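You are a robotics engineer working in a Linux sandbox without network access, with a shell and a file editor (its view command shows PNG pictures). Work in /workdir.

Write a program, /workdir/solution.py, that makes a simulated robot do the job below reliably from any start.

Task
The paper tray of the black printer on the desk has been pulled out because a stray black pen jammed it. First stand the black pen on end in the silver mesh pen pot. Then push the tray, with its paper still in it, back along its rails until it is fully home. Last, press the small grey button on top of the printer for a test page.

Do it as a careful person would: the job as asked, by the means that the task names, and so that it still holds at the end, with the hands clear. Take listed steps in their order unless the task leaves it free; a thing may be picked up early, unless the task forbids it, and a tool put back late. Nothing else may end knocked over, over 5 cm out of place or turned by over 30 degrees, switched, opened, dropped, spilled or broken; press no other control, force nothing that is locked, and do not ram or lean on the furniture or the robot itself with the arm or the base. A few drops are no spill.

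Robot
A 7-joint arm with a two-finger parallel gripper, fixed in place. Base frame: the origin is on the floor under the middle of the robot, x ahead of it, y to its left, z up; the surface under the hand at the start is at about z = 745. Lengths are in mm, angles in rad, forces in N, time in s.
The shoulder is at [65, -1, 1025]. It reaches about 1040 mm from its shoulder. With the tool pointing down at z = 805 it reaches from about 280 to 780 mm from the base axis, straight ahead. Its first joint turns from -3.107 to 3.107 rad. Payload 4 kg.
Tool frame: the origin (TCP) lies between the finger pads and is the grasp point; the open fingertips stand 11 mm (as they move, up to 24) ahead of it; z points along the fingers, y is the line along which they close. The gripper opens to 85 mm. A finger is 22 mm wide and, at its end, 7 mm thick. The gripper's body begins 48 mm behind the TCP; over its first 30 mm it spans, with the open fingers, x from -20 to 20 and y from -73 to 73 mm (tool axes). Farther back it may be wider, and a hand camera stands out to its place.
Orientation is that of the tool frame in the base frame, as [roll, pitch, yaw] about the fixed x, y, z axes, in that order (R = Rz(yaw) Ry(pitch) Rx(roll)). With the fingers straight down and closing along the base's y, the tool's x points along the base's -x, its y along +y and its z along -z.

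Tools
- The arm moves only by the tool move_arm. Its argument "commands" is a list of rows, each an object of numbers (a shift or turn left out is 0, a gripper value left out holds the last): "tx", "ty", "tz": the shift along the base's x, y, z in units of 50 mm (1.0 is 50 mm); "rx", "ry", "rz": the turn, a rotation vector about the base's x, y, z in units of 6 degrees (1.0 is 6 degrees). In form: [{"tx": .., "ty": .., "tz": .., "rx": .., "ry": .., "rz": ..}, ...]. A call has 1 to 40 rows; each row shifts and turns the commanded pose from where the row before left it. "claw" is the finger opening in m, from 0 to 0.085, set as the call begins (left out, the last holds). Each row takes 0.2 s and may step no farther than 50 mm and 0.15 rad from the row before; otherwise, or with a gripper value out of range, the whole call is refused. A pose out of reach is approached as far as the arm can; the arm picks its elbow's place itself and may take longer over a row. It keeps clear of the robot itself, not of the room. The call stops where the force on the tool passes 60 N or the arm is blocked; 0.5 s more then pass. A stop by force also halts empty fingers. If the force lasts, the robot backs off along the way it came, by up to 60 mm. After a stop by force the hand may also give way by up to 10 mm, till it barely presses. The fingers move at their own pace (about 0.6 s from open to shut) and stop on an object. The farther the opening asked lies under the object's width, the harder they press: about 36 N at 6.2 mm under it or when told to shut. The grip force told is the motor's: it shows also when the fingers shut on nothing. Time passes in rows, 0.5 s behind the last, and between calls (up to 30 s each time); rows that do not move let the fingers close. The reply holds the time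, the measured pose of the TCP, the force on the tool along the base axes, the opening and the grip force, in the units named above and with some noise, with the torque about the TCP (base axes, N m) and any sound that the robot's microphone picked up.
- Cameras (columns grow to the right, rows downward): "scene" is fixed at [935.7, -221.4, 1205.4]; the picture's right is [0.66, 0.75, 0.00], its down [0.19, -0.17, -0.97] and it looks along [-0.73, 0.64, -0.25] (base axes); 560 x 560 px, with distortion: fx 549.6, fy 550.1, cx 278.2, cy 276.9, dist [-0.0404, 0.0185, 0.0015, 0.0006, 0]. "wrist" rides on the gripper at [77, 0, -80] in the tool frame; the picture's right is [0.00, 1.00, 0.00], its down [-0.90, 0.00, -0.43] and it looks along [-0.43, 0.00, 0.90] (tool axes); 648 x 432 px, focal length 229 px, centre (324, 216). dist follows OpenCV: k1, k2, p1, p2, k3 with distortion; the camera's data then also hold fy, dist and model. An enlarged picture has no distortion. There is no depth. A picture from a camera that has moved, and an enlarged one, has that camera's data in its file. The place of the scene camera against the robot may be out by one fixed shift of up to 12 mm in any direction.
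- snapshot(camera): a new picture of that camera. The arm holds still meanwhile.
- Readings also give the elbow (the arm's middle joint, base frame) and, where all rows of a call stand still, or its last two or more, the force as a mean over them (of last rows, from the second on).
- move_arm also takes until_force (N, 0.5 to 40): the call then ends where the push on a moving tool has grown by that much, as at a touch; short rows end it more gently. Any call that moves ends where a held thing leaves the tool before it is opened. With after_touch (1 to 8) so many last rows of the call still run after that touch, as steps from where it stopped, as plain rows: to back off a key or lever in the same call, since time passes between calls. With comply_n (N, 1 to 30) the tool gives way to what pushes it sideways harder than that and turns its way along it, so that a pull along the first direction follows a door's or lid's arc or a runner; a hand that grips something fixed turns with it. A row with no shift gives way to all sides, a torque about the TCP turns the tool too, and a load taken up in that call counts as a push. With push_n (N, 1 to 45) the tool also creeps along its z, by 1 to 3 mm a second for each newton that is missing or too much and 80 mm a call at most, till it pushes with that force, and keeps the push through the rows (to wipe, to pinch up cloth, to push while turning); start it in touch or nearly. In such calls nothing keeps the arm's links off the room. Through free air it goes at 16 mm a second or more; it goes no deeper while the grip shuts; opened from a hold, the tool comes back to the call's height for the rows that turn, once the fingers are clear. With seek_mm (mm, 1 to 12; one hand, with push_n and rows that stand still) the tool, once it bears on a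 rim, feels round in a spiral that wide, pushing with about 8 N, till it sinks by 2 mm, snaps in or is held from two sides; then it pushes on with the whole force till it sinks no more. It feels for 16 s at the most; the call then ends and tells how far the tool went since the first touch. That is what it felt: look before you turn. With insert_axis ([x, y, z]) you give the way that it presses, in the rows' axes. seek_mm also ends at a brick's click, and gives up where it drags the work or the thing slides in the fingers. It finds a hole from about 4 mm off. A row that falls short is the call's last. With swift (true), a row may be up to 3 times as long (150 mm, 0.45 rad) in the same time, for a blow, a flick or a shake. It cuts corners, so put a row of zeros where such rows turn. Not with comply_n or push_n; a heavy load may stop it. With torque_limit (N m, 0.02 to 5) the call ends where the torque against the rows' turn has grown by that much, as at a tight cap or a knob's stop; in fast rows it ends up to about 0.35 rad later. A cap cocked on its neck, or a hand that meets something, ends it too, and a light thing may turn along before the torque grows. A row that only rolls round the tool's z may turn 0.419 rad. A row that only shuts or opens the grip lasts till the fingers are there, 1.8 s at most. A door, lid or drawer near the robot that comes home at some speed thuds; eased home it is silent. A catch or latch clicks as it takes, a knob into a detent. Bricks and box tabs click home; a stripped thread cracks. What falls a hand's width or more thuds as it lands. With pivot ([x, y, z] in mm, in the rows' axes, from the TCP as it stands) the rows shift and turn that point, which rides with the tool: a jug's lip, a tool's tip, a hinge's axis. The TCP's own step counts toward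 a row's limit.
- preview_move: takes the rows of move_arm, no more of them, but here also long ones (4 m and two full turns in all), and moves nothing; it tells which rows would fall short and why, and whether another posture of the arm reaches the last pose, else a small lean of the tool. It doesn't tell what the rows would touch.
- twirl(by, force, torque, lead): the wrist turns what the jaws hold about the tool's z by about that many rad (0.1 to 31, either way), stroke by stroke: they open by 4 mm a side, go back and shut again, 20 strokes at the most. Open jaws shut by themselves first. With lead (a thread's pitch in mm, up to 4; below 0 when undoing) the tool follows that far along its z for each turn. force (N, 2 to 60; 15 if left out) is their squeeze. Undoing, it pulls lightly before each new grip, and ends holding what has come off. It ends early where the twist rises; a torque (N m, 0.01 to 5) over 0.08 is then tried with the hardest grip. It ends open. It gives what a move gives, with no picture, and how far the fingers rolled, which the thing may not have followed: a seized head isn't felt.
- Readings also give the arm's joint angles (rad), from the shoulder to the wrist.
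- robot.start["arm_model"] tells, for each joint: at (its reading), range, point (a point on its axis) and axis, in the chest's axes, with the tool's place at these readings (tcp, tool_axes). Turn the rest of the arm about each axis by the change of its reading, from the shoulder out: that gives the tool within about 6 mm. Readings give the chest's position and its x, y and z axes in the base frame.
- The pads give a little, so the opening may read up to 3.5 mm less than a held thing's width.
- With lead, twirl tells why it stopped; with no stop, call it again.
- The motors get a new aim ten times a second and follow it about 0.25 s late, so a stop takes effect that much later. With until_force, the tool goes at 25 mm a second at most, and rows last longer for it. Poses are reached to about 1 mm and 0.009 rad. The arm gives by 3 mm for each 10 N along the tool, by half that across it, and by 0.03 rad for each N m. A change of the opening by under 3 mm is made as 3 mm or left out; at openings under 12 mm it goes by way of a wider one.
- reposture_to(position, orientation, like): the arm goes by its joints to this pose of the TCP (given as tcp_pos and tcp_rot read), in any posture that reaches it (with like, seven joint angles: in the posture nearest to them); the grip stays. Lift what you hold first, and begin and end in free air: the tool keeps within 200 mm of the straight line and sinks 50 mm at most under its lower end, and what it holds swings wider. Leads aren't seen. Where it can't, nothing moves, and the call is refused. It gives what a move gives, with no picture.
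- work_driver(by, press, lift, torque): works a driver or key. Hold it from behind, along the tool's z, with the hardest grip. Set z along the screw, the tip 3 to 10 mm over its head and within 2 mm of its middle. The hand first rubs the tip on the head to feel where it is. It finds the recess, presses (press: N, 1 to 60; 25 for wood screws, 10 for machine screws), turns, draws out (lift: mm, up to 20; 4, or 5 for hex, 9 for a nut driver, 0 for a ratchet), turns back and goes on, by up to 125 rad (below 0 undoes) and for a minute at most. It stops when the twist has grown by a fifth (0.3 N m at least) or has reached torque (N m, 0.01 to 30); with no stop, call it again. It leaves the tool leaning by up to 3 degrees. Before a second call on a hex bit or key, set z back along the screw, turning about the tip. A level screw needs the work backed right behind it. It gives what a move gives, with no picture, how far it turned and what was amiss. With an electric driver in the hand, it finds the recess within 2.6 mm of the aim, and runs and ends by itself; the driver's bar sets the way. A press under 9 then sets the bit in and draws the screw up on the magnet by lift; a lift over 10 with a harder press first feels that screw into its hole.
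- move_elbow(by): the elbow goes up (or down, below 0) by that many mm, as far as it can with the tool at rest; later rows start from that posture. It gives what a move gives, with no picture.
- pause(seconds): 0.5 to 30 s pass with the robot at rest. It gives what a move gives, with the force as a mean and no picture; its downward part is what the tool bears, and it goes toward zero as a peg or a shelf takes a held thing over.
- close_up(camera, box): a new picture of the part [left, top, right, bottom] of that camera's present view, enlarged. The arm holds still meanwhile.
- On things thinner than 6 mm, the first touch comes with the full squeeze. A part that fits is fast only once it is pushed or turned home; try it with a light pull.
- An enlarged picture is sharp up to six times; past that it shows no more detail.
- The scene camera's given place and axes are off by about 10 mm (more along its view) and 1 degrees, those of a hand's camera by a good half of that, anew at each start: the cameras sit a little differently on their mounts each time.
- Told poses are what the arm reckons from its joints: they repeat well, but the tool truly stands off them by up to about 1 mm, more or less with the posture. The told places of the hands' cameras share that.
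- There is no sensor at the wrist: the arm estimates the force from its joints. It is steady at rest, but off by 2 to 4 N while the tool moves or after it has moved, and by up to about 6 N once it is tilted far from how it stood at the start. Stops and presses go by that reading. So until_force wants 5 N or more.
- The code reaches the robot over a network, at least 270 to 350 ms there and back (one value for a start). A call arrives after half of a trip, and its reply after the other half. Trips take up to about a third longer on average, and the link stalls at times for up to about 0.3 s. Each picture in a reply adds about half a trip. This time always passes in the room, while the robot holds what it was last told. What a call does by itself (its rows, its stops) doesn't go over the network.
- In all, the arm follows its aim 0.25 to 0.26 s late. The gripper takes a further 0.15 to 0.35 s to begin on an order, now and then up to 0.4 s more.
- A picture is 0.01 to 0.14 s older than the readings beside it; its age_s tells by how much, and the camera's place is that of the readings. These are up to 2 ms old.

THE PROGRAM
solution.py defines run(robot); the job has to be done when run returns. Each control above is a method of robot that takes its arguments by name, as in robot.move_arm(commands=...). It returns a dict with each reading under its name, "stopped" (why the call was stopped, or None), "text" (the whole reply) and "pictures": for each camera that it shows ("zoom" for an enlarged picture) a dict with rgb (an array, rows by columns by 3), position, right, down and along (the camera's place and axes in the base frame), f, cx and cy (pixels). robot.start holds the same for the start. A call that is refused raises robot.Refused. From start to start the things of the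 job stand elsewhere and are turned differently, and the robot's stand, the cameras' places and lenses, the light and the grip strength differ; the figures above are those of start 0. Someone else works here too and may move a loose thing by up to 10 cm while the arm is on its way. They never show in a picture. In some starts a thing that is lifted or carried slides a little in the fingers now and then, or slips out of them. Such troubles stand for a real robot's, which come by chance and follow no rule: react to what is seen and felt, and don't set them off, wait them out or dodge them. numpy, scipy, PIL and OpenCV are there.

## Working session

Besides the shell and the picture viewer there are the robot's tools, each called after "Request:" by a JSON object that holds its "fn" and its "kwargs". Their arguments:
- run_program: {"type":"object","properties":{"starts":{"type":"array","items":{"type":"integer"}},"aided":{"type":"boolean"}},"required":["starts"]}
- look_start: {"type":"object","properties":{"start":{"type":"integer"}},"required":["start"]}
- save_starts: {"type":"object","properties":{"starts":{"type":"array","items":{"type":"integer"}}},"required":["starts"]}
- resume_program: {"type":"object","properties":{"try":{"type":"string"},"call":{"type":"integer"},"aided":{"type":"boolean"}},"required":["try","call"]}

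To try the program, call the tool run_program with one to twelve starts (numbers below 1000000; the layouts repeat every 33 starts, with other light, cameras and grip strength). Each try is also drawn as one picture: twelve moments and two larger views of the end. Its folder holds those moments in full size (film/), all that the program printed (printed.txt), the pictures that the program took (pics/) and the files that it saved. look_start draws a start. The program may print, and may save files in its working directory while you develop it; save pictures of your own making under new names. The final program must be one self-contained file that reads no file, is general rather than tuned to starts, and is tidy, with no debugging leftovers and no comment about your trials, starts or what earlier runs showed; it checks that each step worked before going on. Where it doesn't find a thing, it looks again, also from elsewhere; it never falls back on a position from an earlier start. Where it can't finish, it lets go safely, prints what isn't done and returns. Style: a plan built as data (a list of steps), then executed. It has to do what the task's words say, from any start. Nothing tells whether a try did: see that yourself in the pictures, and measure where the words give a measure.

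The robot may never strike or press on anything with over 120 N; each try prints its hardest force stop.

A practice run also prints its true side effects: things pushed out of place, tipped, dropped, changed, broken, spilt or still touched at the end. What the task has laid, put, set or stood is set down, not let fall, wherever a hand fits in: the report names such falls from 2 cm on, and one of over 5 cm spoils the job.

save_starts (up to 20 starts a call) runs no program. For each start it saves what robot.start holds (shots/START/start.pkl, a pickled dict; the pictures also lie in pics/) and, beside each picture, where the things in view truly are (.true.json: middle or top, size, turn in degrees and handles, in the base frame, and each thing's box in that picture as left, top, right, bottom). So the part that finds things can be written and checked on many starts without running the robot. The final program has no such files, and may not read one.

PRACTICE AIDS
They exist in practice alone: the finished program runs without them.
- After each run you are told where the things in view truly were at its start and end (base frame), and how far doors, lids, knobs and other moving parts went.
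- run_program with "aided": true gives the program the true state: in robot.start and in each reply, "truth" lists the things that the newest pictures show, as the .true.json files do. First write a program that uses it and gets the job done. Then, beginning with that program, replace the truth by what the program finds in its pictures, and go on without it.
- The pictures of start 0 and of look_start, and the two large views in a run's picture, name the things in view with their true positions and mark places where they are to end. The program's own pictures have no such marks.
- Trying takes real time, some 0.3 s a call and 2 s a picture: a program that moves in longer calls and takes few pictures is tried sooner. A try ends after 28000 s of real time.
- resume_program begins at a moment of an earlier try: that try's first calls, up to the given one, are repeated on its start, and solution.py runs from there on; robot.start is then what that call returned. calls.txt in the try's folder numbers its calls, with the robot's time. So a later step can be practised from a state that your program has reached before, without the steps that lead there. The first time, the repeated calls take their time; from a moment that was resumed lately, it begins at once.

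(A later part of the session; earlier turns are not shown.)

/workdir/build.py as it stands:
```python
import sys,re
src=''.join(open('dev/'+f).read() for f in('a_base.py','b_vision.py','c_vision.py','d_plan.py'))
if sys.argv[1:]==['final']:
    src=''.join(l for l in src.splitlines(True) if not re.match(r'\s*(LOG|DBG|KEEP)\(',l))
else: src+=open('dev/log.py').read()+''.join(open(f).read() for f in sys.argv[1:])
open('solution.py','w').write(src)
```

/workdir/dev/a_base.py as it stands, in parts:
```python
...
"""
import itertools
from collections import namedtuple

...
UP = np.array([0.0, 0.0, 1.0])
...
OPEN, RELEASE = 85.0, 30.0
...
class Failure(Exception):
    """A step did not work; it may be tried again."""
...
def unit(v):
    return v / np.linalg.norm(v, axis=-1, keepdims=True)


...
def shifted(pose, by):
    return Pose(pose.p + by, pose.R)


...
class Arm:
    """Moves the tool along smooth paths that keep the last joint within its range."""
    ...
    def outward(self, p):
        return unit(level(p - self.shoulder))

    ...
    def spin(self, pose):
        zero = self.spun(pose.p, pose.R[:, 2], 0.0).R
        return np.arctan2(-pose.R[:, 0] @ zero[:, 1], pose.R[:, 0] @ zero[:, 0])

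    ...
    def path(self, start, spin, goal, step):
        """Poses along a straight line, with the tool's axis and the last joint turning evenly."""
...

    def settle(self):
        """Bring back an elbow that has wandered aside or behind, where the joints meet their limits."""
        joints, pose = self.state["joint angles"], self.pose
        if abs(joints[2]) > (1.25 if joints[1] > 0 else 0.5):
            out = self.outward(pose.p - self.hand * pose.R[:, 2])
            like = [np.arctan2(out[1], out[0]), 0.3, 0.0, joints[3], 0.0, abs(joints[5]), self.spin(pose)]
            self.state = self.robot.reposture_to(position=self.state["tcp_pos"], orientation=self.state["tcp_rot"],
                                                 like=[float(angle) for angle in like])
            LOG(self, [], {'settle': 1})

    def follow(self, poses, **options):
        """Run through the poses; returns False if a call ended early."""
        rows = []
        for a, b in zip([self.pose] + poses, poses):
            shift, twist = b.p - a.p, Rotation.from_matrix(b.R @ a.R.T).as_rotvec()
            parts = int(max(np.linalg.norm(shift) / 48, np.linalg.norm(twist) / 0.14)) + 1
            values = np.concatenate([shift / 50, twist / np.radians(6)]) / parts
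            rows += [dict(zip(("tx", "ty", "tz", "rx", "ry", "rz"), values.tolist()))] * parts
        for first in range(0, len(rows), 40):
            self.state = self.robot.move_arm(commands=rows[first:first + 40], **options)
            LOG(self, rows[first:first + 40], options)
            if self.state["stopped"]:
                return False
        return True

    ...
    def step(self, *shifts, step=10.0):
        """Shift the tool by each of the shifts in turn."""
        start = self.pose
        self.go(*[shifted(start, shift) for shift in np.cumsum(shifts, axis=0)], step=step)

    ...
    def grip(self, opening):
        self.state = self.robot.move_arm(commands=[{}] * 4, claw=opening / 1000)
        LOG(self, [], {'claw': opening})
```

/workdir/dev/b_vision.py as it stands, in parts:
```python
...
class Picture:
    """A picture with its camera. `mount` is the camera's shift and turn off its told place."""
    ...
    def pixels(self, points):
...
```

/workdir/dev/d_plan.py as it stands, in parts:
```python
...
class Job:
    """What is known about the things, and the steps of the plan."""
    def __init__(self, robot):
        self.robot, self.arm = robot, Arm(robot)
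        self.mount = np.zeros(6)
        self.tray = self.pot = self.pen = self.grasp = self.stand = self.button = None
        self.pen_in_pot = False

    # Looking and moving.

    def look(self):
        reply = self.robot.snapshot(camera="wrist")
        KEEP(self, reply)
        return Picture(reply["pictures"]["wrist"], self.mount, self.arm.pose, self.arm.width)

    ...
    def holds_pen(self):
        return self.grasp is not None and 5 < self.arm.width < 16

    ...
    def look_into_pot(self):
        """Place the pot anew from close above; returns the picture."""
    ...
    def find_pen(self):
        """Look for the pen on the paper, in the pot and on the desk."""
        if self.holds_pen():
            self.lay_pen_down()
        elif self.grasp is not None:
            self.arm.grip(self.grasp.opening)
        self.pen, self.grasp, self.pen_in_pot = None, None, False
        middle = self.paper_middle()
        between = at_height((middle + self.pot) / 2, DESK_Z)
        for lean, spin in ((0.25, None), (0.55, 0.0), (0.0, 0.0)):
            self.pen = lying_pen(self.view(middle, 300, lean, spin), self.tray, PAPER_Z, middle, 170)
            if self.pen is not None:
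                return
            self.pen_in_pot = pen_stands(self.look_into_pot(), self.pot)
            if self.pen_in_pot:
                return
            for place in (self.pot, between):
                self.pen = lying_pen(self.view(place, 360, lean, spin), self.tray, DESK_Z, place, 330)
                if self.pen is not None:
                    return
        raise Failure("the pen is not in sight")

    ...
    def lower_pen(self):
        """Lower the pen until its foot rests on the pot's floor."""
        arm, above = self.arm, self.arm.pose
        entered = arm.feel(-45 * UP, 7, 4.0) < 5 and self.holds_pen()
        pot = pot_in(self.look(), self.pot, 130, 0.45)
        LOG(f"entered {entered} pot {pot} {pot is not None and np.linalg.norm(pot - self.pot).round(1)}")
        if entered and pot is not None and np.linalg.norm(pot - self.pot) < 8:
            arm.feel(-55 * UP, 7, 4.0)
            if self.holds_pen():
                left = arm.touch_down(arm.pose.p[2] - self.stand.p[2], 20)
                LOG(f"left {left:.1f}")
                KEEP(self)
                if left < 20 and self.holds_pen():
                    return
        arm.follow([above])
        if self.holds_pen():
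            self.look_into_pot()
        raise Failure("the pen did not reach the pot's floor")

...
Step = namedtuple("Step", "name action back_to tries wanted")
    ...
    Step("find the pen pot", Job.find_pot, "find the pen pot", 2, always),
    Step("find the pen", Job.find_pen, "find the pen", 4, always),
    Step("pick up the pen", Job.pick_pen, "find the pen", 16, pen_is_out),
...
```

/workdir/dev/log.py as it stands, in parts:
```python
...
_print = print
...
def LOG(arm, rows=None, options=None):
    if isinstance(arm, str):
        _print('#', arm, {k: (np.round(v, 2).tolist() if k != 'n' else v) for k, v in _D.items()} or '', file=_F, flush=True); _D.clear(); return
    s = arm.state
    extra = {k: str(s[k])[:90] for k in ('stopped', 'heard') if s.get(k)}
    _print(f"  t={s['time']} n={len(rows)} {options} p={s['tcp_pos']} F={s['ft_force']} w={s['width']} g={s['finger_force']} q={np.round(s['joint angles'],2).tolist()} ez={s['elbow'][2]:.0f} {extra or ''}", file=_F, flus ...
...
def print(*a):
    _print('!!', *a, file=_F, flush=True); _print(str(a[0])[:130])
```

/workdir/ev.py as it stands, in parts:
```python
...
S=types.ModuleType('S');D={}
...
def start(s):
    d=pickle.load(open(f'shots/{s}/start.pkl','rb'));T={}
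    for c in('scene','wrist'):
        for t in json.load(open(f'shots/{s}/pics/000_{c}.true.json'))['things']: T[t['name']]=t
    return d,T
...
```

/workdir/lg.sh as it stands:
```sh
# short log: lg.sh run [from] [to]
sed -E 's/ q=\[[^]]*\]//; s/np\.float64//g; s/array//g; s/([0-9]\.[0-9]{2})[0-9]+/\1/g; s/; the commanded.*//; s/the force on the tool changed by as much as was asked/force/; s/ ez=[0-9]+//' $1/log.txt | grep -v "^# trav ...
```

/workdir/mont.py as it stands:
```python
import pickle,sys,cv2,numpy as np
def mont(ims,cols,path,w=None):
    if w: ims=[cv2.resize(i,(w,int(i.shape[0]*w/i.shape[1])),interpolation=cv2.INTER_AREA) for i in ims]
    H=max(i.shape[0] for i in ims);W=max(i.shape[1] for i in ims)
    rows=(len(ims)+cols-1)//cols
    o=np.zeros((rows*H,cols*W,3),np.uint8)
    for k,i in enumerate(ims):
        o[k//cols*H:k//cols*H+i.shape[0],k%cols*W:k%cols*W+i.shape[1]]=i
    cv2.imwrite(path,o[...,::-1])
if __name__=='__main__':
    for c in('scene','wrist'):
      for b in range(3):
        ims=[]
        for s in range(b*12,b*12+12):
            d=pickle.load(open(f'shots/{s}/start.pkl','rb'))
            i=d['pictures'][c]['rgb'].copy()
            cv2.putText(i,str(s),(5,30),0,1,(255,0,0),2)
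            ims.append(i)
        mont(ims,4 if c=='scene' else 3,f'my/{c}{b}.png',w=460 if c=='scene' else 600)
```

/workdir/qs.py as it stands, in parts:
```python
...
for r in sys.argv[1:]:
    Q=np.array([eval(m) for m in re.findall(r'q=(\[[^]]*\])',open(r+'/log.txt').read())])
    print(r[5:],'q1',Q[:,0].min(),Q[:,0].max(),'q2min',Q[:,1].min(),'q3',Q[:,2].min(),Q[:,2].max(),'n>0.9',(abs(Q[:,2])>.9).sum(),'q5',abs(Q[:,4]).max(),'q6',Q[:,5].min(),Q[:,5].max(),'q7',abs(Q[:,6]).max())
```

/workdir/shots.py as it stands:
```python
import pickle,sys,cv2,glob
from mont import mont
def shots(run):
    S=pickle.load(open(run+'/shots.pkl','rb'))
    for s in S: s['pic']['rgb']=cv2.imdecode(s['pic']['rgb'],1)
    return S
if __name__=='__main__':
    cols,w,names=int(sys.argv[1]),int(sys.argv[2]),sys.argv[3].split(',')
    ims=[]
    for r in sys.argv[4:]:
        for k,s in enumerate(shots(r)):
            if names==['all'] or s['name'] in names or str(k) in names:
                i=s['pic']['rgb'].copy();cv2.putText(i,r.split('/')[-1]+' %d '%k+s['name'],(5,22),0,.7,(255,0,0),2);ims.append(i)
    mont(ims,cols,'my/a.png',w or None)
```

View /workdir/runs/013_start9/film.png

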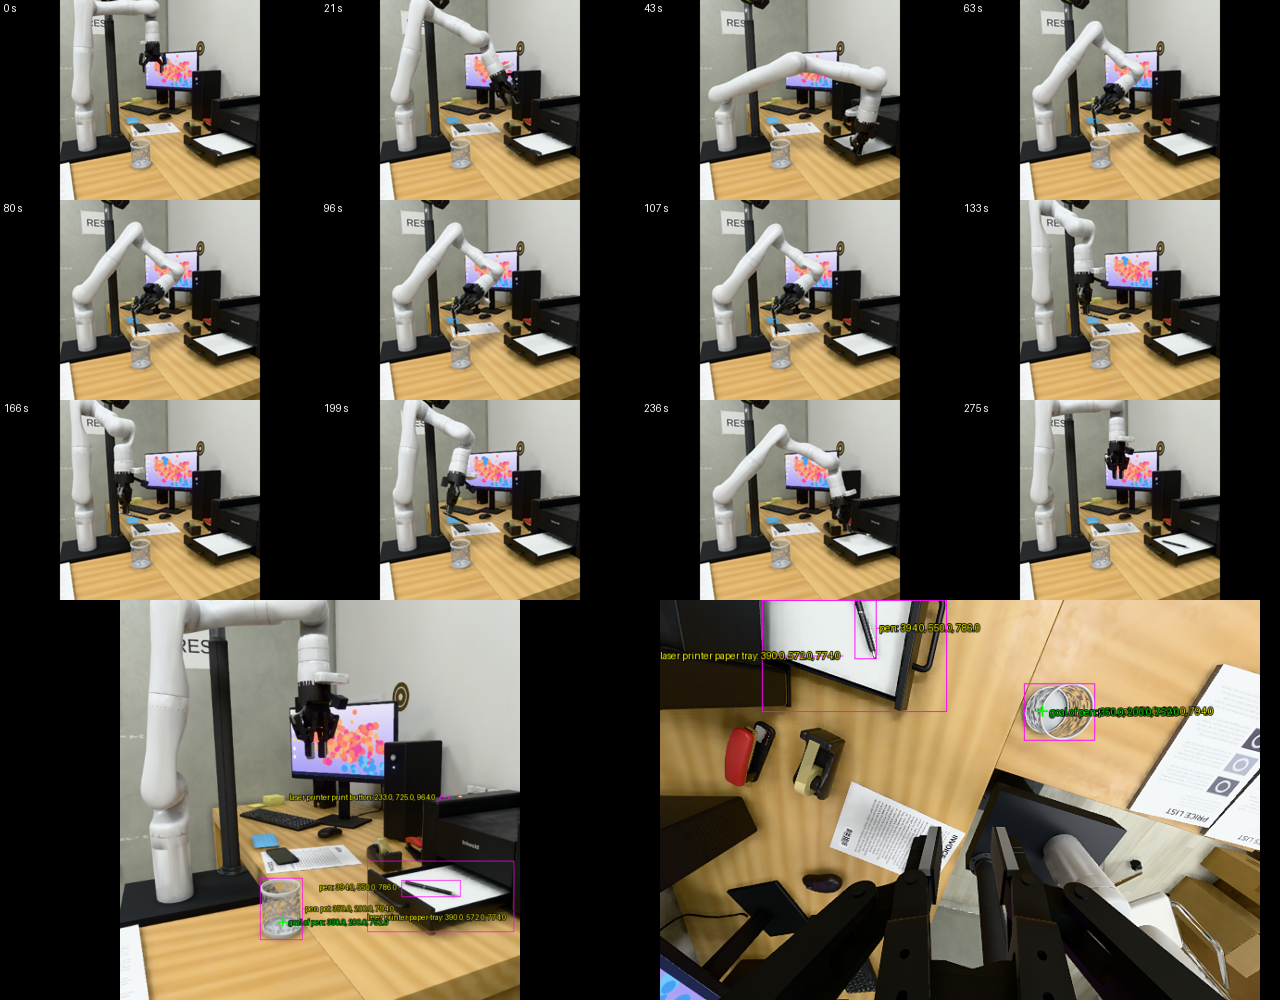

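```bash
cd /workdir && grep -n "blocked" runs/008_start24/log.txt | cut -c1-300 | head -3; python - <<'E'
from ev import *
ims=[cv2.imread(f'runs/013_start9/film/{n}.png')[...,::-1] for n in('08_166s','09_199s')]
print(ims[0].shape)
for s in range(33):
    d,T=start(s);c=d['pictures']['scene'];p=S.Picture(c)
    px=p.pixels(np.array([0,200,1600.]))
    if 30<px[1]<560 and 0<px[0]<560: print(s,np.round(c['position']),px.round())
for s in (1,5,6,12): ims.append(start(s)[0]['pictures']['scene']['rgb'])
mont(ims,3,'my/a.png',450)
print({k:v for k,v in d.items() if k not in('pictures','arm_model','text')}); print(d['text'][:1500]); print(d['arm_model'].keys())
E
```

```text
3:  t=8.2 n=17 {} p=[372.9, 426.3, 1116.0] F=[1.2, -0.1, -0.6] w=85.2 g=0.1 q=[3.08, -0.59, 1.63, 1.46, 0.64, 1.22, 1.54] ez=1377 {'stopped': 'stopped in row 17: the arm was blocked; the commanded pose is now the measured one'}
4:!! Could not find the tray: the arm stopped early (stopped in row 17: the arm was blocked; the commanded pose is now the measured one).
(400, 640, 3)
{'stopped': None, 'time': 0.0, 'tcp_pos': [377.1, 263.4, 1127.7], 'tcp_rot': [-3.142, 0.0, 3.142], 'ft_force': [0.0, 0.0, 0.0], 'wrist_torque': [0.0, 0.0, 0.0], 'width': 85.3, 'finger_force': 0.0, 'joint angles': [0.656, 0.236, -0.047, 1.325, 0.01, 1.58, 2.442], 'elbow': [141.0, 55.0, 1434.0], 'chest position': [-0.2, -0.0, 1024.9], 'chest axes': [[1.0, 0.0, 0.0], [0.0, 1.0, 0.0], [0.0, 0.0, 1.0]]}
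time: 0.0
tcp_pos: [377.1, 263.4, 1127.7]
tcp_rot: [-3.142, 0.0, 3.142]
ft_force: [0.0, 0.0, 0.0]
wrist_torque: [0.0, 0.0, 0.0]
width: 85.3
finger_force: 0.0
joint angles: [0.656, 0.236, -0.047, 1.325, 0.01, 1.58, 2.442]
elbow: [141.0, 55.0, 1434.0]
chest position: [-0.2, -0.0, 1024.9]
chest axes: [[1.0, 0.0, 0.0], [0.0, 1.0, 0.0], [0.0, 0.0, 1.0]]
dict_keys(['at', 'range', 'point', 'axis', 'slides', 'tcp', 'tool_axes'])
```

View /workdir/my/a.png

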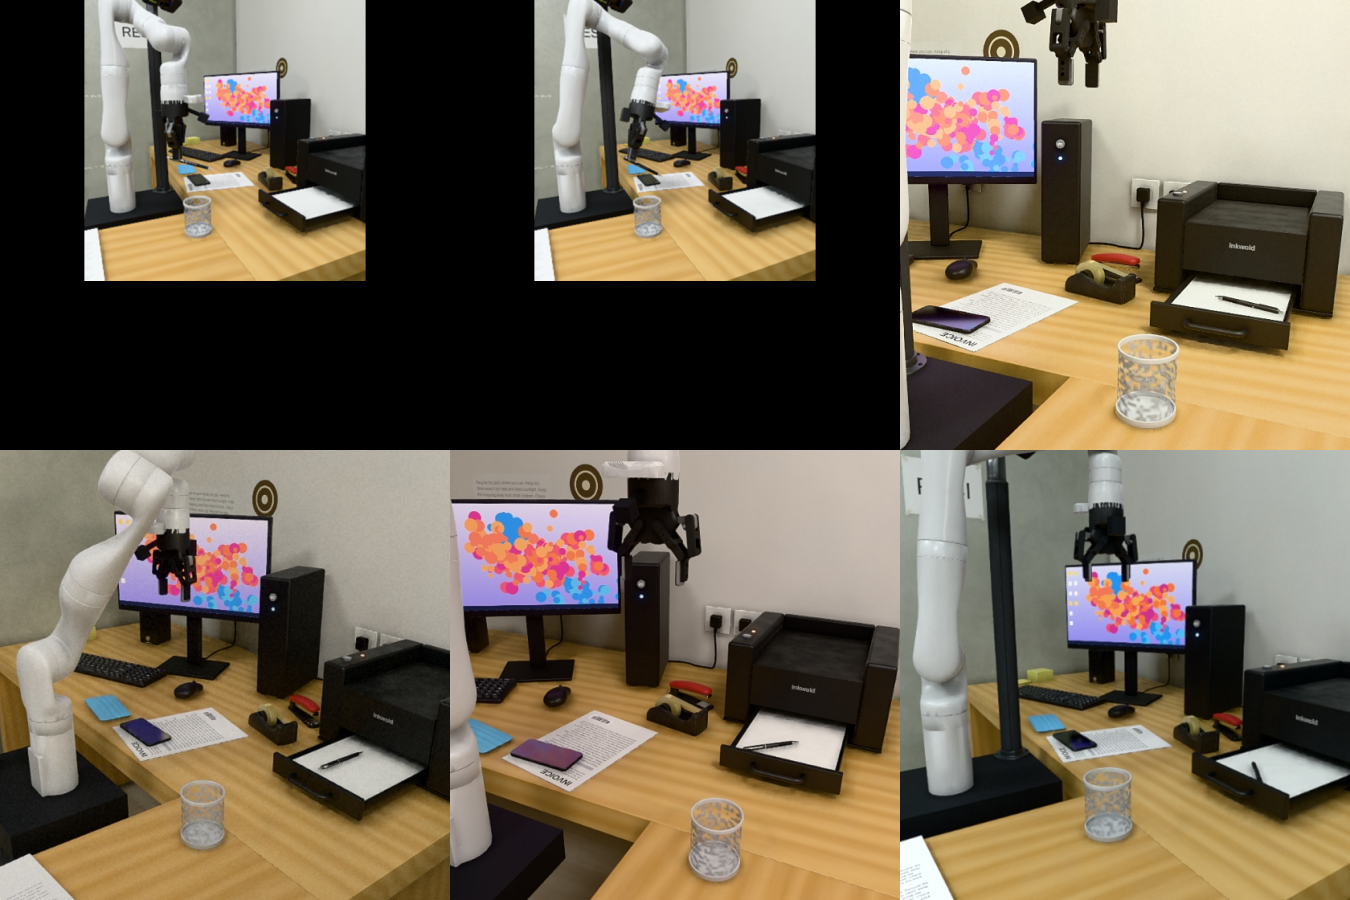

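```bash
cd /workdir && cat > dev/x_mast.py <<'E'

def run(robot):
    job = Job(robot); arm = job.arm
    target = np.array([-60., 170, 1520])
    for p in ([330., -330, 1380], [520., 330, 1400]):
        p = np.array(p); z = unit(target - p)
        x = unit(UP - z * z[2]); R = np.column_stack([x, np.cross(z, x), z])
        try:
            arm.state = robot.reposture_to(position=p.tolist(), orientation=Rotation.from_matrix(R).as_euler('xyz').tolist())
        except robot.Refused as e:
            _print(str(e)[:300]); continue
        _print(arm.state['joint angles'], arm.state['stopped'])
        job.look()
E
python build.py dev/x_mast.py
```

```text
(no output)
```

Request:
{"fn": "run_program", "kwargs": {"starts": [32]}}

```text
start 32: the program ran to its end; ended at 1 s after 2 calls; force stops 0; side effects: none; picture: runs/014_start32/film.png
truly, at the start (base frame, mm): pen middle [404.0, 577.0, 787.0], turned 156.0 degrees; pen pot middle [350.0, 250.0, 794.0], turned 90.0 degrees; laser printer paper tray middle [390.0, 621.0, 774.0], slid to 220.0 (shut 0.0, open 246.0); laser printer print button middle [233.0, 775.0, 964.0], slid to -0.0 (shut 0.0, open 3.0)
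truly, at the end (base frame, mm): pen middle [404.0, 577.0, 787.0], turned 156.0 degrees; pen pot middle [350.0, 250.0, 794.0], turned 90.0 degrees; laser printer paper tray middle [390.0, 621.0, 774.0], slid to 220.0 (shut 0.0, open 246.0); laser printer print button middle [233.0, 775.0, 964.0], slid to -0.0 (shut 0.0, open 3.0)
truly, parts that move: laser printer paper tray slides from 0 (shut) to 246 (open) mm: 220 at the start, 220 to 220 on the way, 220 at the end; laser printer print button slides from 0 (shut) to 3 (open) mm: -0 at the start, -0 to -0 on the way, -0 at the end
it found no way there; nothing moved
it found no way there; nothing moved
```

```bash
cd /workdir && python - <<'E'
from ev import *
ims=[]
for s in list(range(36))+[66,67,99,100]:
    d,T=start(s);c=d['pictures']['scene'];p=S.Picture(c)
    px=p.pixels(np.array([0,150,1480.]))
    if -10<px[1]<560 and 30<px[0]<560:
        print(s,np.round(c['position']),px.round(),d['elbow'])
        x=int(np.clip(px[0]-90,0,380));i=cv2.resize(c['rgb'][:120,x:x+180],None,fx=3,fy=3,interpolation=cv2.INTER_CUBIC)
        i=(255*(i/255.)**0.6).astype(np.uint8);cv2.putText(i,f'{s} x0={x}',(5,350),0,1,(255,0,0),2);ims.append(i)
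if ims: mont(ims[:6],3,'my/a.png',None)
import re
E=[]
for r in glob.glob('runs/0*/log.txt'):
    for m in re.findall(r'q=(\[[^]]*\])',open(r).read()):
        q=eval(m);e=np.array([60+421*np.sin(q[1])*np.cos(q[0]),421*np.sin(q[1])*np.sin(q[0]),1025+421*np.cos(q[1])])
        if e[1]>50 and e[2]>1405 and e[0]<110: E.append((r[5:-8],e.round().tolist(),q[2]))
E.sort(key=lambda e:np.linalg.norm(np.array(e[1])-[20,120,1490]))
seen=set()
for e in E:
    if e[0] not in seen or e[0]=='013_start9' and len(seen)<2: print(e);seen.add(e[0])
E
```

```text
8 [   82. -1024.  1273.] [64. 16.] [66.0, -41.9, 1442.9]
9 [1066.   -9. 1152.] [139.  -1.] [73.8, 44.8, 1443.0]
10 [1099.  108. 1233.] [147.  -4.] [80.9, 93.1, 1435.2]
11 [-814.  531. 1500.] [484.  32.] [130.1, -8.9, 1440.0]
12 [1011. -130. 1145.] [111.  -9.] [78.0, 41.0, 1443.0]
16 [   61. -1032.  1275.] [47.  7.] [123.9, -173.2, 1402.9]
22 [1046.  326. 1354.] [157.  -3.] [79.0, 3.1, 1445.1]
23 [1013.   25. 1258.] [107.  -5.] [164.0, -6.1, 1431.9]
25 [ 774. -639. 1516.] [ 57. -10.] [63.8, 58.8, 1441.1]
26 [   60. -1071.  1245.] [62. 13.] [79.1, -12.1, 1445.0]
27 [1115.   86. 1183.] [143.  18.] [79.0, 21.1, 1445.2]
28 [1091.  180. 1240.] [156.  10.] [197.3, -82.0, 1414.2]
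30 [1074.   48. 1291.] [127.  -8.] [185.1, -66.1, 1421.1]
99 [1066.  151. 1326.] [133.  -4.] [62.0, 60.9, 1441.0]
('013_start9', [55.0, 92.0, 1436.0], 0.93)
('013_start9', [55.0, 92.0, 1436.0], 0.91)
('012_start29', [64.0, 116.0, 1430.0], 0.73)
('012_start17', [69.0, 91.0, 1436.0], 0.97)
('012_start24', [70.0, 66.0, 1441.0], 0.34)
('012_start2', [79.0, 64.0, 1441.0], -0.05)
('012_start27', [77.0, 60.0, 1441.0], 0.03)
('007_start3', [93.0, 90.0, 1435.0], 0.26)
('012_start9', [82.0, 63.0, 1441.0], -0.13)
('013_start17', [89.0, 61.0, 1441.0], -0.16)
('009_start2', [105.0, 112.0, 1428.0], 0.26)
('005_start3', [101.0, 138.0, 1420.0], 0.17)
('013_start30', [97.0, 61.0, 1440.0], -0.3)
('005_start2', [92.0, 165.0, 1411.0], 0.07)
('009_start11', [96.0, 176.0, 1406.0], 0.39)
```

View /workdir/my/a.png

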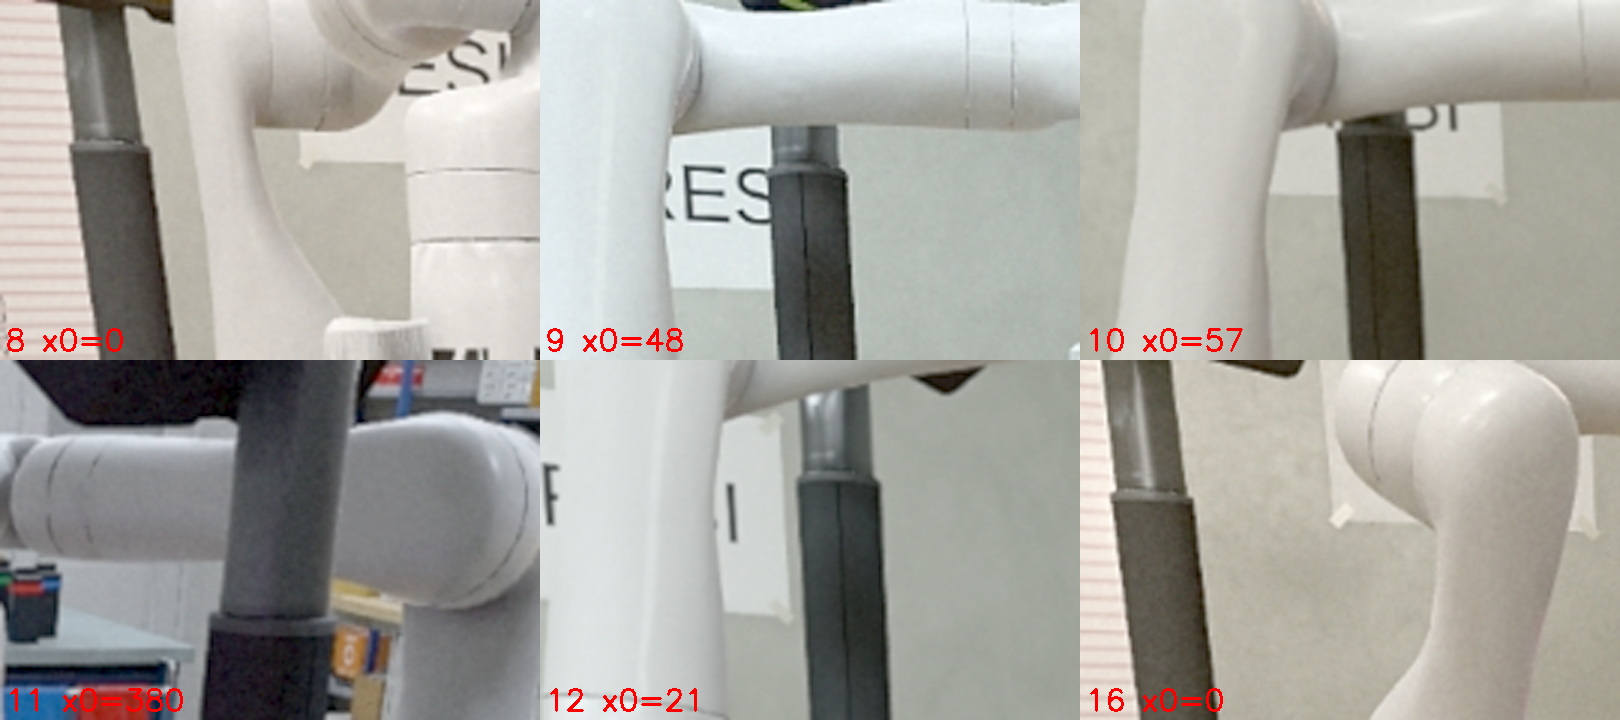

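```bash
cd /workdir && python - <<'E'
def sub(f,a,b,n=1):
    s=open(f).read(); assert s.count(a)>=1,(f,a); assert n==0 or s.count(a)==n,(f,a,s.count(a)); open(f,'w').write(s.replace(a,b))
def between(f,a,b,new):
    s=open(f).read(); i=s.index(a); j=s.index(b,i); open(f,'w').write(s[:i]+new+s[j:])
A,B,C,D=['dev/'+x for x in('a_base.py','b_vision.py','c_vision.py','d_plan.py')]
between(A,'    def settle(self):','    def follow(','''    def settle(self):
        """Bring back an elbow that has wandered towards the mast on the left or the joints' limits."""
        joints, pose = self.state["joint angles"], self.pose
        to_mast = joints[0] > 0.5 and joints[2] > 0.45
        if to_mast or abs(joints[2]) > (1.25 if joints[1] > 0 else 0.5):
            out = self.outward(pose.p - self.hand * pose.R[:, 2])
            like = [np.arctan2(out[1], out[0]), 0.3, 0.0, joints[3], 0.0, abs(joints[5]), self.spin(pose)]
            with contextlib.suppress(self.robot.Refused):
                self.state = self.robot.reposture_to(position=self.state["tcp_pos"], orientation=self.state["tcp_rot"],
                                                     like=[float(angle) for angle in like])
            LOG(self, [], {'settle': round(joints[2], 2)})

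''')
sub(A,'import itertools\n','import contextlib\nimport itertools\n')
sub(D,'''        if entered and pot is not None and np.linalg.norm(pot - self.pot) < 8:''','''        if entered and (self.pot_rechecked or pot is not None and np.linalg.norm(pot - self.pot) < 20):''')
sub(D,'''            self.look_into_pot()
        raise Failure("the pen did not''','''            self.look_into_pot()
        self.pot_rechecked = self.holds_pen()
        raise Failure("the pen did not''')
sub(D,'''        self.pen_in_pot = False

''','''        self.pen_in_pot = self.pot_rechecked = False

''')
sub(D,'''    Step("find the pen", Job''','''    Step("look into the pen pot", Job.look_into_pot, "find the pen pot", 3, always),
    Step("find the pen", Job''')
E
python build.py
cat > sm.py <<'E'
# one-line summary per run
import sys,re,os,numpy as np
for r in sys.argv[1:]:
    if not os.path.exists(r+'/log.txt'): print(r,'no log');continue
    L=open(r+'/log.txt').read()
    g=lambda p:re.findall(p,L)
    j=lambda p:','.join(g(p))
    E=[]
    for m in g(r'q=(\[[^]]*\])'):
        q=eval(m);E.append(np.linalg.norm(np.maximum([60+421*np.sin(q[1])*np.cos(q[0])-55,60-421*np.sin(q[1])*np.sin(q[0]),1480-1025-421*np.cos(q[1])],0))-46)
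    print(r[5:],'t',g(r't=(\S+)')[-1],'off',j(r'# off (\S+)'),'ab',j(r'# above (\S+)'),'w',j(r"'claw': 0\} .* w=(\S+)"),'pot',j(r"# entered .* (\S+ \{'pot': ....)").replace("{'pot': ",''),'left',j(r'# left (\S+)'),'st',j(r"'stands': ([\d.]{1,4})"),'home',j(r'# reached (\S+)'),'rake',len(g('# rake')),'settle',j(r"'settle': ([-\d.]+)"),'mast %.0f'%min(E),'blk' if 'blocked' in L else '')
E
```

```text
(no output)
```

Request:
{"fn": "run_program", "kwargs": {"starts": [9,29,10,12,13,14,15,19], "aided": true}}

```text
start 9: the program ran to its end; ended at 139 s after 53 calls; force stops 0; side effects: none; picture: runs/015_start9/film.png
truly, at the start (base frame, mm): pen middle [428.0, 494.0, 787.0], turned -164.0 degrees; pen pot middle [350.0, 200.0, 794.0], turned 90.0 degrees; laser printer paper tray middle [390.0, 571.0, 774.0], slid to 220.0 (shut 0.0, open 246.0); laser printer print button middle [233.0, 725.0, 964.0], slid to -0.0 (shut 0.0, open 3.0); invoice middle [-50.0, 420.0, 746.0], turned 170.0 degrees; mobile phone middle [-95.0, 342.0, 751.0], turned 90.0 degrees; tape dispenser middle [100.0, 610.0, 781.0], turned 170.0 degrees
truly, at the end (base frame, mm): pen middle [363.0, 178.0, 818.0], turned 144.0 degrees; pen pot middle [350.0, 200.0, 794.0], turned 90.0 degrees; laser printer paper tray middle [390.0, 791.0, 774.0], slid to 0.0 (shut 0.0, open 246.0); laser printer print button middle [233.0, 725.0, 964.0], slid to -0.0 (shut 0.0, open 3.0); invoice middle [-50.0, 420.0, 746.0], turned 170.0 degrees; tape dispenser middle [100.0, 610.0, 781.0], turned 170.0 degrees; mobile phone middle [-95.0, 342.0, 751.0], turned 90.0 degrees
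truly, parts that move: laser printer paper tray slides from 0 (shut) to 246 (open) mm: 220 at the start, -0 to 220 on the way, 0 at the end; laser printer print button slides from 0 (shut) to 3 (open) mm: -0 at the start, -0 to 3 on the way, -0 at the end; stapler arm turns from 0 (shut) to 9 (open) degrees: -0 at the start, -0 to -0 on the way, -0 at the end; computer power button slides from 0 (shut) to 3 (open) mm: -0 at the start, -0 to -0 on the way, -0 at the end
The job is done.

start 29: the program ran to its end; ended at 132 s after 51 calls; force stops 0; side effects: none; picture: runs/015_start29/film.png
truly, at the start (base frame, mm): pen middle [431.0, 517.0, 787.0], turned 25.0 degrees; pen pot middle [350.0, 200.0, 794.0], turned 90.0 degrees; laser printer paper tray middle [390.0, 571.0, 774.0], slid to 220.0 (shut 0.0, open 246.0); laser printer print button middle [233.0, 725.0, 964.0], slid to -0.0 (shut 0.0, open 3.0); mobile phone middle [-95.0, 342.0, 751.0], turned 90.0 degrees; invoice middle [-50.0, 420.0, 746.0], turned 170.0 degrees; computer power button middle [-82.0, 767.0, 1055.0], slid to -0.0 (shut 0.0, open 3.0); face mask middle [-300.0, 340.0, 750.0], turned 170.0 degrees
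truly, at the end (base frame, mm): pen middle [329.0, 211.0, 817.0], turned -28.0 degrees; pen pot middle [350.0, 200.0, 794.0], turned 90.0 degrees; laser printer paper tray middle [390.0, 791.0, 774.0], slid to 0.0 (shut 0.0, open 246.0); laser printer print button middle [233.0, 725.0, 964.0], slid to -0.0 (shut 0.0, open 3.0); invoice middle [-50.0, 420.0, 746.0], turned 170.0 degrees; tape dispenser middle [100.0, 610.0, 781.0], turned 170.0 degrees; mobile phone middle [-95.0, 342.0, 751.0], turned 90.0 degrees
truly, parts that move: laser printer paper tray slides from 0 (shut) to 246 (open) mm: 220 at the start, -0 to 220 on the way, 0 at the end; laser printer print button slides from 0 (shut) to 3 (open) mm: -0 at the start, -0 to 3 on the way, -0 at the end; computer power button slides from 0 (shut) to 3 (open) mm: -0 at the start, -0 to -0 on the way, -0 at the end; stapler arm turns from 0 (shut) to 9 (open) degrees: -0 at the start, -0 to -0 on the way, -0 at the end
The job is done.

start 10: the program ran to its end; ended at 139 s after 55 calls; force stops 0; side effects: none; picture: runs/015_start10/film.png
truly, at the start (base frame, mm): pen middle [443.0, 602.0, 787.0], turned 137.0 degrees; pen pot middle [350.0, 200.0, 794.0], turned 90.0 degrees; laser printer paper tray middle [390.0, 571.0, 774.0], slid to 220.0 (shut 0.0, open 246.0); laser printer print button middle [233.0, 725.0, 964.0], slid to -0.0 (shut 0.0, open 3.0); tape dispenser middle [100.0, 610.0, 781.0], turned 170.0 degrees; invoice middle [-50.0, 420.0, 746.0], turned 170.0 degrees; computer power button middle [-82.0, 767.0, 1055.0], slid to -0.0 (shut 0.0, open 3.0)
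truly, at the end (base frame, mm): pen middle [365.0, 180.0, 818.0], turned 125.0 degrees; pen pot middle [350.0, 200.0, 794.0], turned 90.0 degrees; laser printer paper tray middle [390.0, 791.0, 774.0], slid to 0.0 (shut 0.0, open 246.0); laser printer print button middle [233.0, 725.0, 964.0], slid to -0.0 (shut 0.0, open 3.0); invoice middle [-50.0, 420.0, 746.0], turned 170.0 degrees; tape dispenser middle [100.0, 610.0, 781.0], turned 170.0 degrees; mobile phone middle [-95.0, 342.0, 751.0], turned 90.0 degrees
truly, parts that move: laser printer paper tray slides from 0 (shut) to 246 (open) mm: 220 at the start, -0 to 220 on the way, 0 at the end; laser printer print button slides from 0 (shut) to 3 (open) mm: -0 at the start, -0 to 3 on the way, -0 at the end; computer power button slides from 0 (shut) to 3 (open) mm: -0 at the start, -0 to -0 on the way, -0 at the end; stapler arm turns from 0 (shut) to 9 (open) degrees: -0 at the start, -0 to -0 on the way, -0 at the end
The job is done.

start 12: the program ran to its end; ended at 163 s after 64 calls; force stops 0; side effects: none; picture: runs/015_start12/film.png
truly, at the start (base frame, mm): pen middle [447.0, 517.0, 787.0], turned -40.0 degrees; pen pot middle [400.0, 200.0, 794.0], turned 90.0 degrees; laser printer paper tray middle [440.0, 571.0, 774.0], slid to 220.0 (shut 0.0, open 246.0); laser printer print button middle [283.0, 725.0, 964.0], slid to -0.0 (shut 0.0, open 3.0)
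truly, at the end (base frame, mm): pen middle [394.0, 199.0, 808.0], turned -35.0 degrees; pen pot middle [400.0, 200.0, 794.0], turned 90.0 degrees; laser printer paper tray middle [440.0, 791.0, 774.0], slid to 0.0 (shut 0.0, open 246.0); laser printer print button middle [283.0, 725.0, 964.0], slid to -0.0 (shut 0.0, open 3.0); invoice middle [0.0, 420.0, 746.0], turned 170.0 degrees; mobile phone middle [-45.0, 342.0, 751.0], turned 90.0 degrees; tape dispenser middle [150.0, 610.0, 781.0], turned 170.0 degrees
truly, parts that move: laser printer paper tray slides from 0 (shut) to 246 (open) mm: 220 at the start, -0 to 220.1 on the way, 0 at the end; laser printer print button slides from 0 (shut) to 3 (open) mm: -0 at the start, -0 to 3 on the way, -0 at the end; stapler arm turns from 0 (shut) to 9 (open) degrees: -0 at the start, -0 to -0 on the way, -0 at the end; computer power button slides from 0 (shut) to 3 (open) mm: -0 at the start, -0 to -0 on the way, -0 at the end
Could not carry the pen to the pot: the arm stopped in row 6: the held thing left the tool.
The job is done.

start 13: the program ran to its end; ended at 148 s after 54 calls; force stops 0; side effects: none; picture: runs/015_start13/film.png
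truly, at the start (base frame, mm): pen middle [440.0, 577.0, 787.0], turned 118.0 degrees; pen pot middle [450.0, 200.0, 794.0], turned 90.0 degrees; laser printer paper tray middle [490.0, 571.0, 774.0], slid to 220.0 (shut 0.0, open 246.0); laser printer print button middle [333.0, 725.0, 964.0], slid to -0.0 (shut 0.0, open 3.0); computer power button middle [18.0, 767.0, 1055.0], slid to -0.0 (shut 0.0, open 3.0); mobile phone middle [5.0, 342.0, 751.0], turned 90.0 degrees; invoice middle [50.0, 420.0, 746.0], turned 170.0 degrees
truly, at the end (base frame, mm): pen middle [466.0, 182.0, 818.0], turned 134.0 degrees; pen pot middle [450.0, 200.0, 794.0], turned 90.0 degrees; laser printer paper tray middle [490.0, 791.0, 774.0], slid to 0.0 (shut 0.0, open 246.0); laser printer print button middle [333.0, 725.0, 964.0], slid to -0.0 (shut 0.0, open 3.0); invoice middle [50.0, 420.0, 746.0], turned 170.0 degrees; mobile phone middle [5.0, 342.0, 751.0], turned 90.0 degrees; tape dispenser middle [200.0, 610.0, 781.0], turned 170.0 degrees
truly, parts that move: laser printer paper tray slides from 0 (shut) to 246 (open) mm: 220 at the start, -0 to 220 on the way, 0 at the end; laser printer print button slides from 0 (shut) to 3 (open) mm: -0 at the start, -0 to 3 on the way, -0 at the end; computer power button slides from 0 (shut) to 3 (open) mm: -0 at the start, -0 to -0 on the way, -0 at the end; stapler arm turns from 0 (shut) to 9 (open) degrees: -0 at the start, -0 to -0 on the way, -0 at the end
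The job is done.

start 14: the program ran to its end; ended at 186 s after 70 calls; force stops 0; side effects: none; picture: runs/015_start14/film.png
truly, at the start (base frame, mm): pen middle [359.0, 611.0, 787.0], turned 145.0 degrees; pen pot middle [350.0, 200.0, 794.0], turned 90.0 degrees; laser printer paper tray middle [390.0, 571.0, 774.0], slid to 220.0 (shut 0.0, open 246.0); laser printer print button middle [233.0, 725.0, 964.0], slid to -0.0 (shut 0.0, open 3.0)
truly, at the end (base frame, mm): pen middle [368.0, 182.0, 818.0], turned 136.0 degrees; pen pot middle [350.0, 200.0, 794.0], turned 90.0 degrees; laser printer paper tray middle [390.0, 791.0, 774.0], slid to 0.0 (shut 0.0, open 246.0); laser printer print button middle [233.0, 725.0, 964.0], slid to -0.0 (shut 0.0, open 3.0); invoice middle [-50.0, 420.0, 746.0], turned 170.0 degrees; tape dispenser middle [100.0, 610.0, 781.0], turned 170.0 degrees; mobile phone middle [-95.0, 342.0, 751.0], turned 90.0 degrees
truly, parts that move: laser printer paper tray slides from 0 (shut) to 246 (open) mm: 220 at the start, -0 to 221.6 on the way, 0 at the end; laser printer print button slides from 0 (shut) to 3 (open) mm: -0 at the start, -0 to 3 on the way, -0 at the end; stapler arm turns from 0 (shut) to 9 (open) degrees: -0 at the start, -0 to -0 on the way, -0 at the end; computer power button slides from 0 (shut) to 3 (open) mm: -0 at the start, -0 to -0 on the way, -0 at the end
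Could not pick up the pen: the fingers missed the pen.
Could not pick up the pen: the pen had to be pulled free first.
The job is done.

start 15: the program ran to its end; ended at 155 s after 59 calls; force stops 0; side effects: none; picture: runs/015_start15/film.png
truly, at the start (base frame, mm): pen middle [465.0, 584.0, 787.0], turned -128.0 degrees; pen pot middle [400.0, 250.0, 794.0], turned 90.0 degrees; laser printer paper tray middle [440.0, 621.0, 774.0], slid to 220.0 (shut 0.0, open 246.0); laser printer print button middle [283.0, 775.0, 964.0], slid to -0.0 (shut 0.0, open 3.0)
truly, at the end (base frame, mm): pen middle [384.0, 270.0, 819.0], turned 133.0 degrees; pen pot middle [400.0, 250.0, 794.0], turned 90.0 degrees; laser printer paper tray middle [440.0, 841.0, 774.0], slid to 0.0 (shut 0.0, open 246.0); laser printer print button middle [283.0, 775.0, 964.0], slid to -0.0 (shut 0.0, open 3.0); invoice middle [0.0, 470.0, 746.0], turned 170.0 degrees; mobile phone middle [-45.0, 392.0, 751.0], turned 90.0 degrees
truly, parts that move: laser printer paper tray slides from 0 (shut) to 246 (open) mm: 220 at the start, -0 to 220 on the way, 0 at the end; laser printer print button slides from 0 (shut) to 3 (open) mm: -0 at the start, -0 to 3 on the way, -0 at the end; stapler arm turns from 0 (shut) to 9 (open) degrees: -0 at the start, -0 to -0 on the way, -0 at the end
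Could not stand the pen on the pot's floor: the pen did not reach the pot's floor.
The job is done.

start 19: the program ran to its end; ended at 140 s after 56 calls; force stops 0; side effects: none; picture: runs/015_start19/film.png
truly, at the start (base frame, mm): pen middle [548.0, 563.0, 787.0], turned 116.0 degrees; pen pot middle [450.0, 200.0, 794.0], turned 90.0 degrees; laser printer paper tray middle [490.0, 571.0, 774.0], slid to 220.0 (shut 0.0, open 246.0); laser printer print button middle [333.0, 725.0, 964.0], slid to -0.0 (shut 0.0, open 3.0); mobile phone middle [5.0, 342.0, 751.0], turned 90.0 degrees; invoice middle [50.0, 420.0, 746.0], turned 170.0 degrees; computer power button middle [18.0, 767.0, 1055.0], slid to -0.0 (shut 0.0, open 3.0)
truly, at the end (base frame, mm): pen middle [465.0, 181.0, 817.0], turned 138.0 degrees; pen pot middle [450.0, 200.0, 794.0], turned 90.0 degrees; laser printer paper tray middle [490.0, 791.0, 774.0], slid to 0.0 (shut 0.0, open 246.0); laser printer print button middle [333.0, 725.0, 964.0], slid to -0.0 (shut 0.0, open 3.0); invoice middle [50.0, 420.0, 746.0], turned 170.0 degrees; mobile phone middle [5.0, 342.0, 751.0], turned 90.0 degrees; tape dispenser middle [200.0, 610.0, 781.0], turned 170.0 degrees
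truly, parts that move: laser printer paper tray slides from 0 (shut) to 246 (open) mm: 220 at the start, -0 to 220 on the way, 0 at the end; laser printer print button slides from 0 (shut) to 3 (open) mm: -0 at the start, -0 to 3 on the way, -0 at the end; computer power button slides from 0 (shut) to 3 (open) mm: -0 at the start, -0 to -0 on the way, -0 at the end; stapler arm turns from 0 (shut) to 9 (open) degrees: -0 at the start, -0 to -0 on the way, -0 at the end
The job is done.
```

```bash
cd /workdir && python sm.py runs/015_*
```

```text
015_start10 t 138.6 off 0.7 ab -1.6 w 12.2 pot 1.4 0.82 left 3.9 st 1.0 home 0.9 rake 0 settle 0.57 mast -1 
015_start12 t 162.6 off -0.5,-0.2 ab -0.7,-0.7 w 12.0,12.0 pot 1.4 0.76 left 4.7 st 1.0 home 0.3 rake 0 settle 0.49 mast 18 
015_start13 t 147.8 off -1.2 ab -0.6 w 12.0 pot 3.6 0.87 left 2.8 st 1.0 home 0.4 rake 0 settle 0.58 mast 15 
015_start14 t 185.5 off -0.1,0.4 ab -0.7,-2.0 w 0.0,12.3 pot 1.4 0.89 left 4.0 st 1.0 home -0.4 rake 1 settle  mast 14 
015_start15 t 154.9 off 0.4 ab -0.7 w 9.6 pot 126.8 0.69,6.4 0.83 left -3.2 st 1.0 home 1.4 rake 0 settle 0.75 mast 47 
015_start19 t 139.7 off -0.3 ab -0.5 w 11.9 pot 3.2 0.76 left 4.9 st 1.0 home 0.9 rake 0 settle 0.59 mast 5 
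015_start29 t 131.9 off -0.4 ab -1.3 w 12.0 pot 4.2 0.81 left 3.2 st 1.0 home 1.4 rake 0 settle 0.57 mast 24 
015_start9 t 138.7 off 0.8 ab -0.4 w 12.4 pot 10.4 0.56 left 5.8 st 1.0 home 1.3 rake 0 settle 0.53 mast -2 
```

```bash
cd /workdir && bash lg.sh runs/015_start12 "entered" "== push" | cut -c1-160; python - <<'E'
import re,numpy as np
for r in ('015_start9','015_start10','015_start19'):
    last=''
    for l in open(f'runs/{r}/log.txt'):
        if l.startswith('# =='): last=l[5:30]
        m=re.search(r'q=(\[[^]]*\])',l)
        if m:
            q=eval(m[1]);e=[60+421*np.sin(q[1])*np.cos(q[0]),421*np.sin(q[1])*np.sin(q[0]),1025+421*np.cos(q[1])]
            d=np.linalg.norm(np.maximum([e[0]-55,60-e[1],1480-e[2]],0))-46
            if d<10: print(r,last,np.round(e),q,round(d),re.search(r' p=(\[[^]]*\])',l)[1])
E
```

```text
# entered True pot [399.10 200.79 745.        ] 1.4 {'pot': 0.76}
  t=97.0 n=14 {'until_force': 7} p=[398.4, 204.8, 895.9] F=[-0.1, -0.4, 2.3] w=12.0 g=34.7 
  t=102.7 n=40 {'until_force': 5} p=[397.9, 205.2, 875.8] F=[1.1, 0.4, 1.4] w=12.0 g=34.7 {'stopped': 'stopped in row 24: force
# left 4.7 
@ 13 <module>_lower_pen w=12.0 pen [394.0, 216.0, 819.0] -53.0 100 inhand along 4.4 side -2.1 out -1.0 tilt exp 81 pot [400.0, 200.0, 794.0]
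# == let go of the pen 
  t=104.3 n=1 {} p=[398.4, 204.9, 876.8] F=[0.5, 0.2, 0.2] w=12.0 g=34.9 
  t=106.4 n=0 {'claw': 30.0} p=[398.5, 204.6, 877.1] F=[0.9, -0.3, 1.0] w=30.0 g=0.1 
  t=109.3 n=10 {} p=[412.6, 179.7, 1015.9] F=[2.9, 2.2, 1.8] w=30.0 g=0.0 
  t=113.2 n=15 {} p=[338.7, 200.5, 985.1] F=[0.8, 0.7, 1.3] w=30.0 g=0.2 
@ 14 look_into_pot w=30.0 pen [394.0, 199.0, 808.0] -35.0 87 pot [400.0, 200.0, 794.0]
# pot [399.10 199.79 745.        ] {'pot': 0.98}
015_start9 press the button {'lamp': [  74.   66. 1441.] [1.36, 0.16, 0.03, 1.45, -0.01, 1.53, 0.01] -2 [147.0, 370.1, 1118.3]
015_start10 press the button {'lamp': [  77.   60. 1441.] [1.29, 0.15, -0.06, 1.46, 0.02, 1.52, -0.01] -1 [147.2, 369.2, 1118.4]
015_start19 press the button {'lamp': [  87.   61. 1441.] [1.15, 0.16, -0.07, 1.45, 0.01, 1.53, -0.0] 5 [193.6, 355.5, 1117.4]
```

```bash
cd /workdir && grep -n " 10[0-9]\.[0-9] s" runs/015_start12/calls.txt; cat > dev/x_rel.py <<'E'

def run(robot):
    arm = Arm.__new__(Arm); arm.robot = robot; arm.state = robot.start
    out = []
    def pen(tag):
        r = robot.snapshot(camera='wrist')
        t = next(t for t in r['truth'] if t['name'] == 'pen')
        out.append(f"{tag} w{arm.width} {t['centre']} {t['yaw']} {t['tilt']}")
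    pen('held')
    arm.follow([shifted(arm.pose, 1.5 * UP)]); pen('eased')
    arm.grip(RELEASE); pen('open')
    robot.pause(seconds=2); pen('paused')
    arm.step(20 * UP - 40 * arm.pose.R[:, 2], step=15); pen('back')
    robot.pause(seconds=5); pen('paused')
    _print(' | '.join(out))
E
python build.py dev/x_rel.py
```

```text
43:43 102.7 s move_arm
44:44 103.0 s snapshot
45:45 104.3 s move_arm
46:46 106.4 s move_arm
47:47 109.3 s move_arm
```

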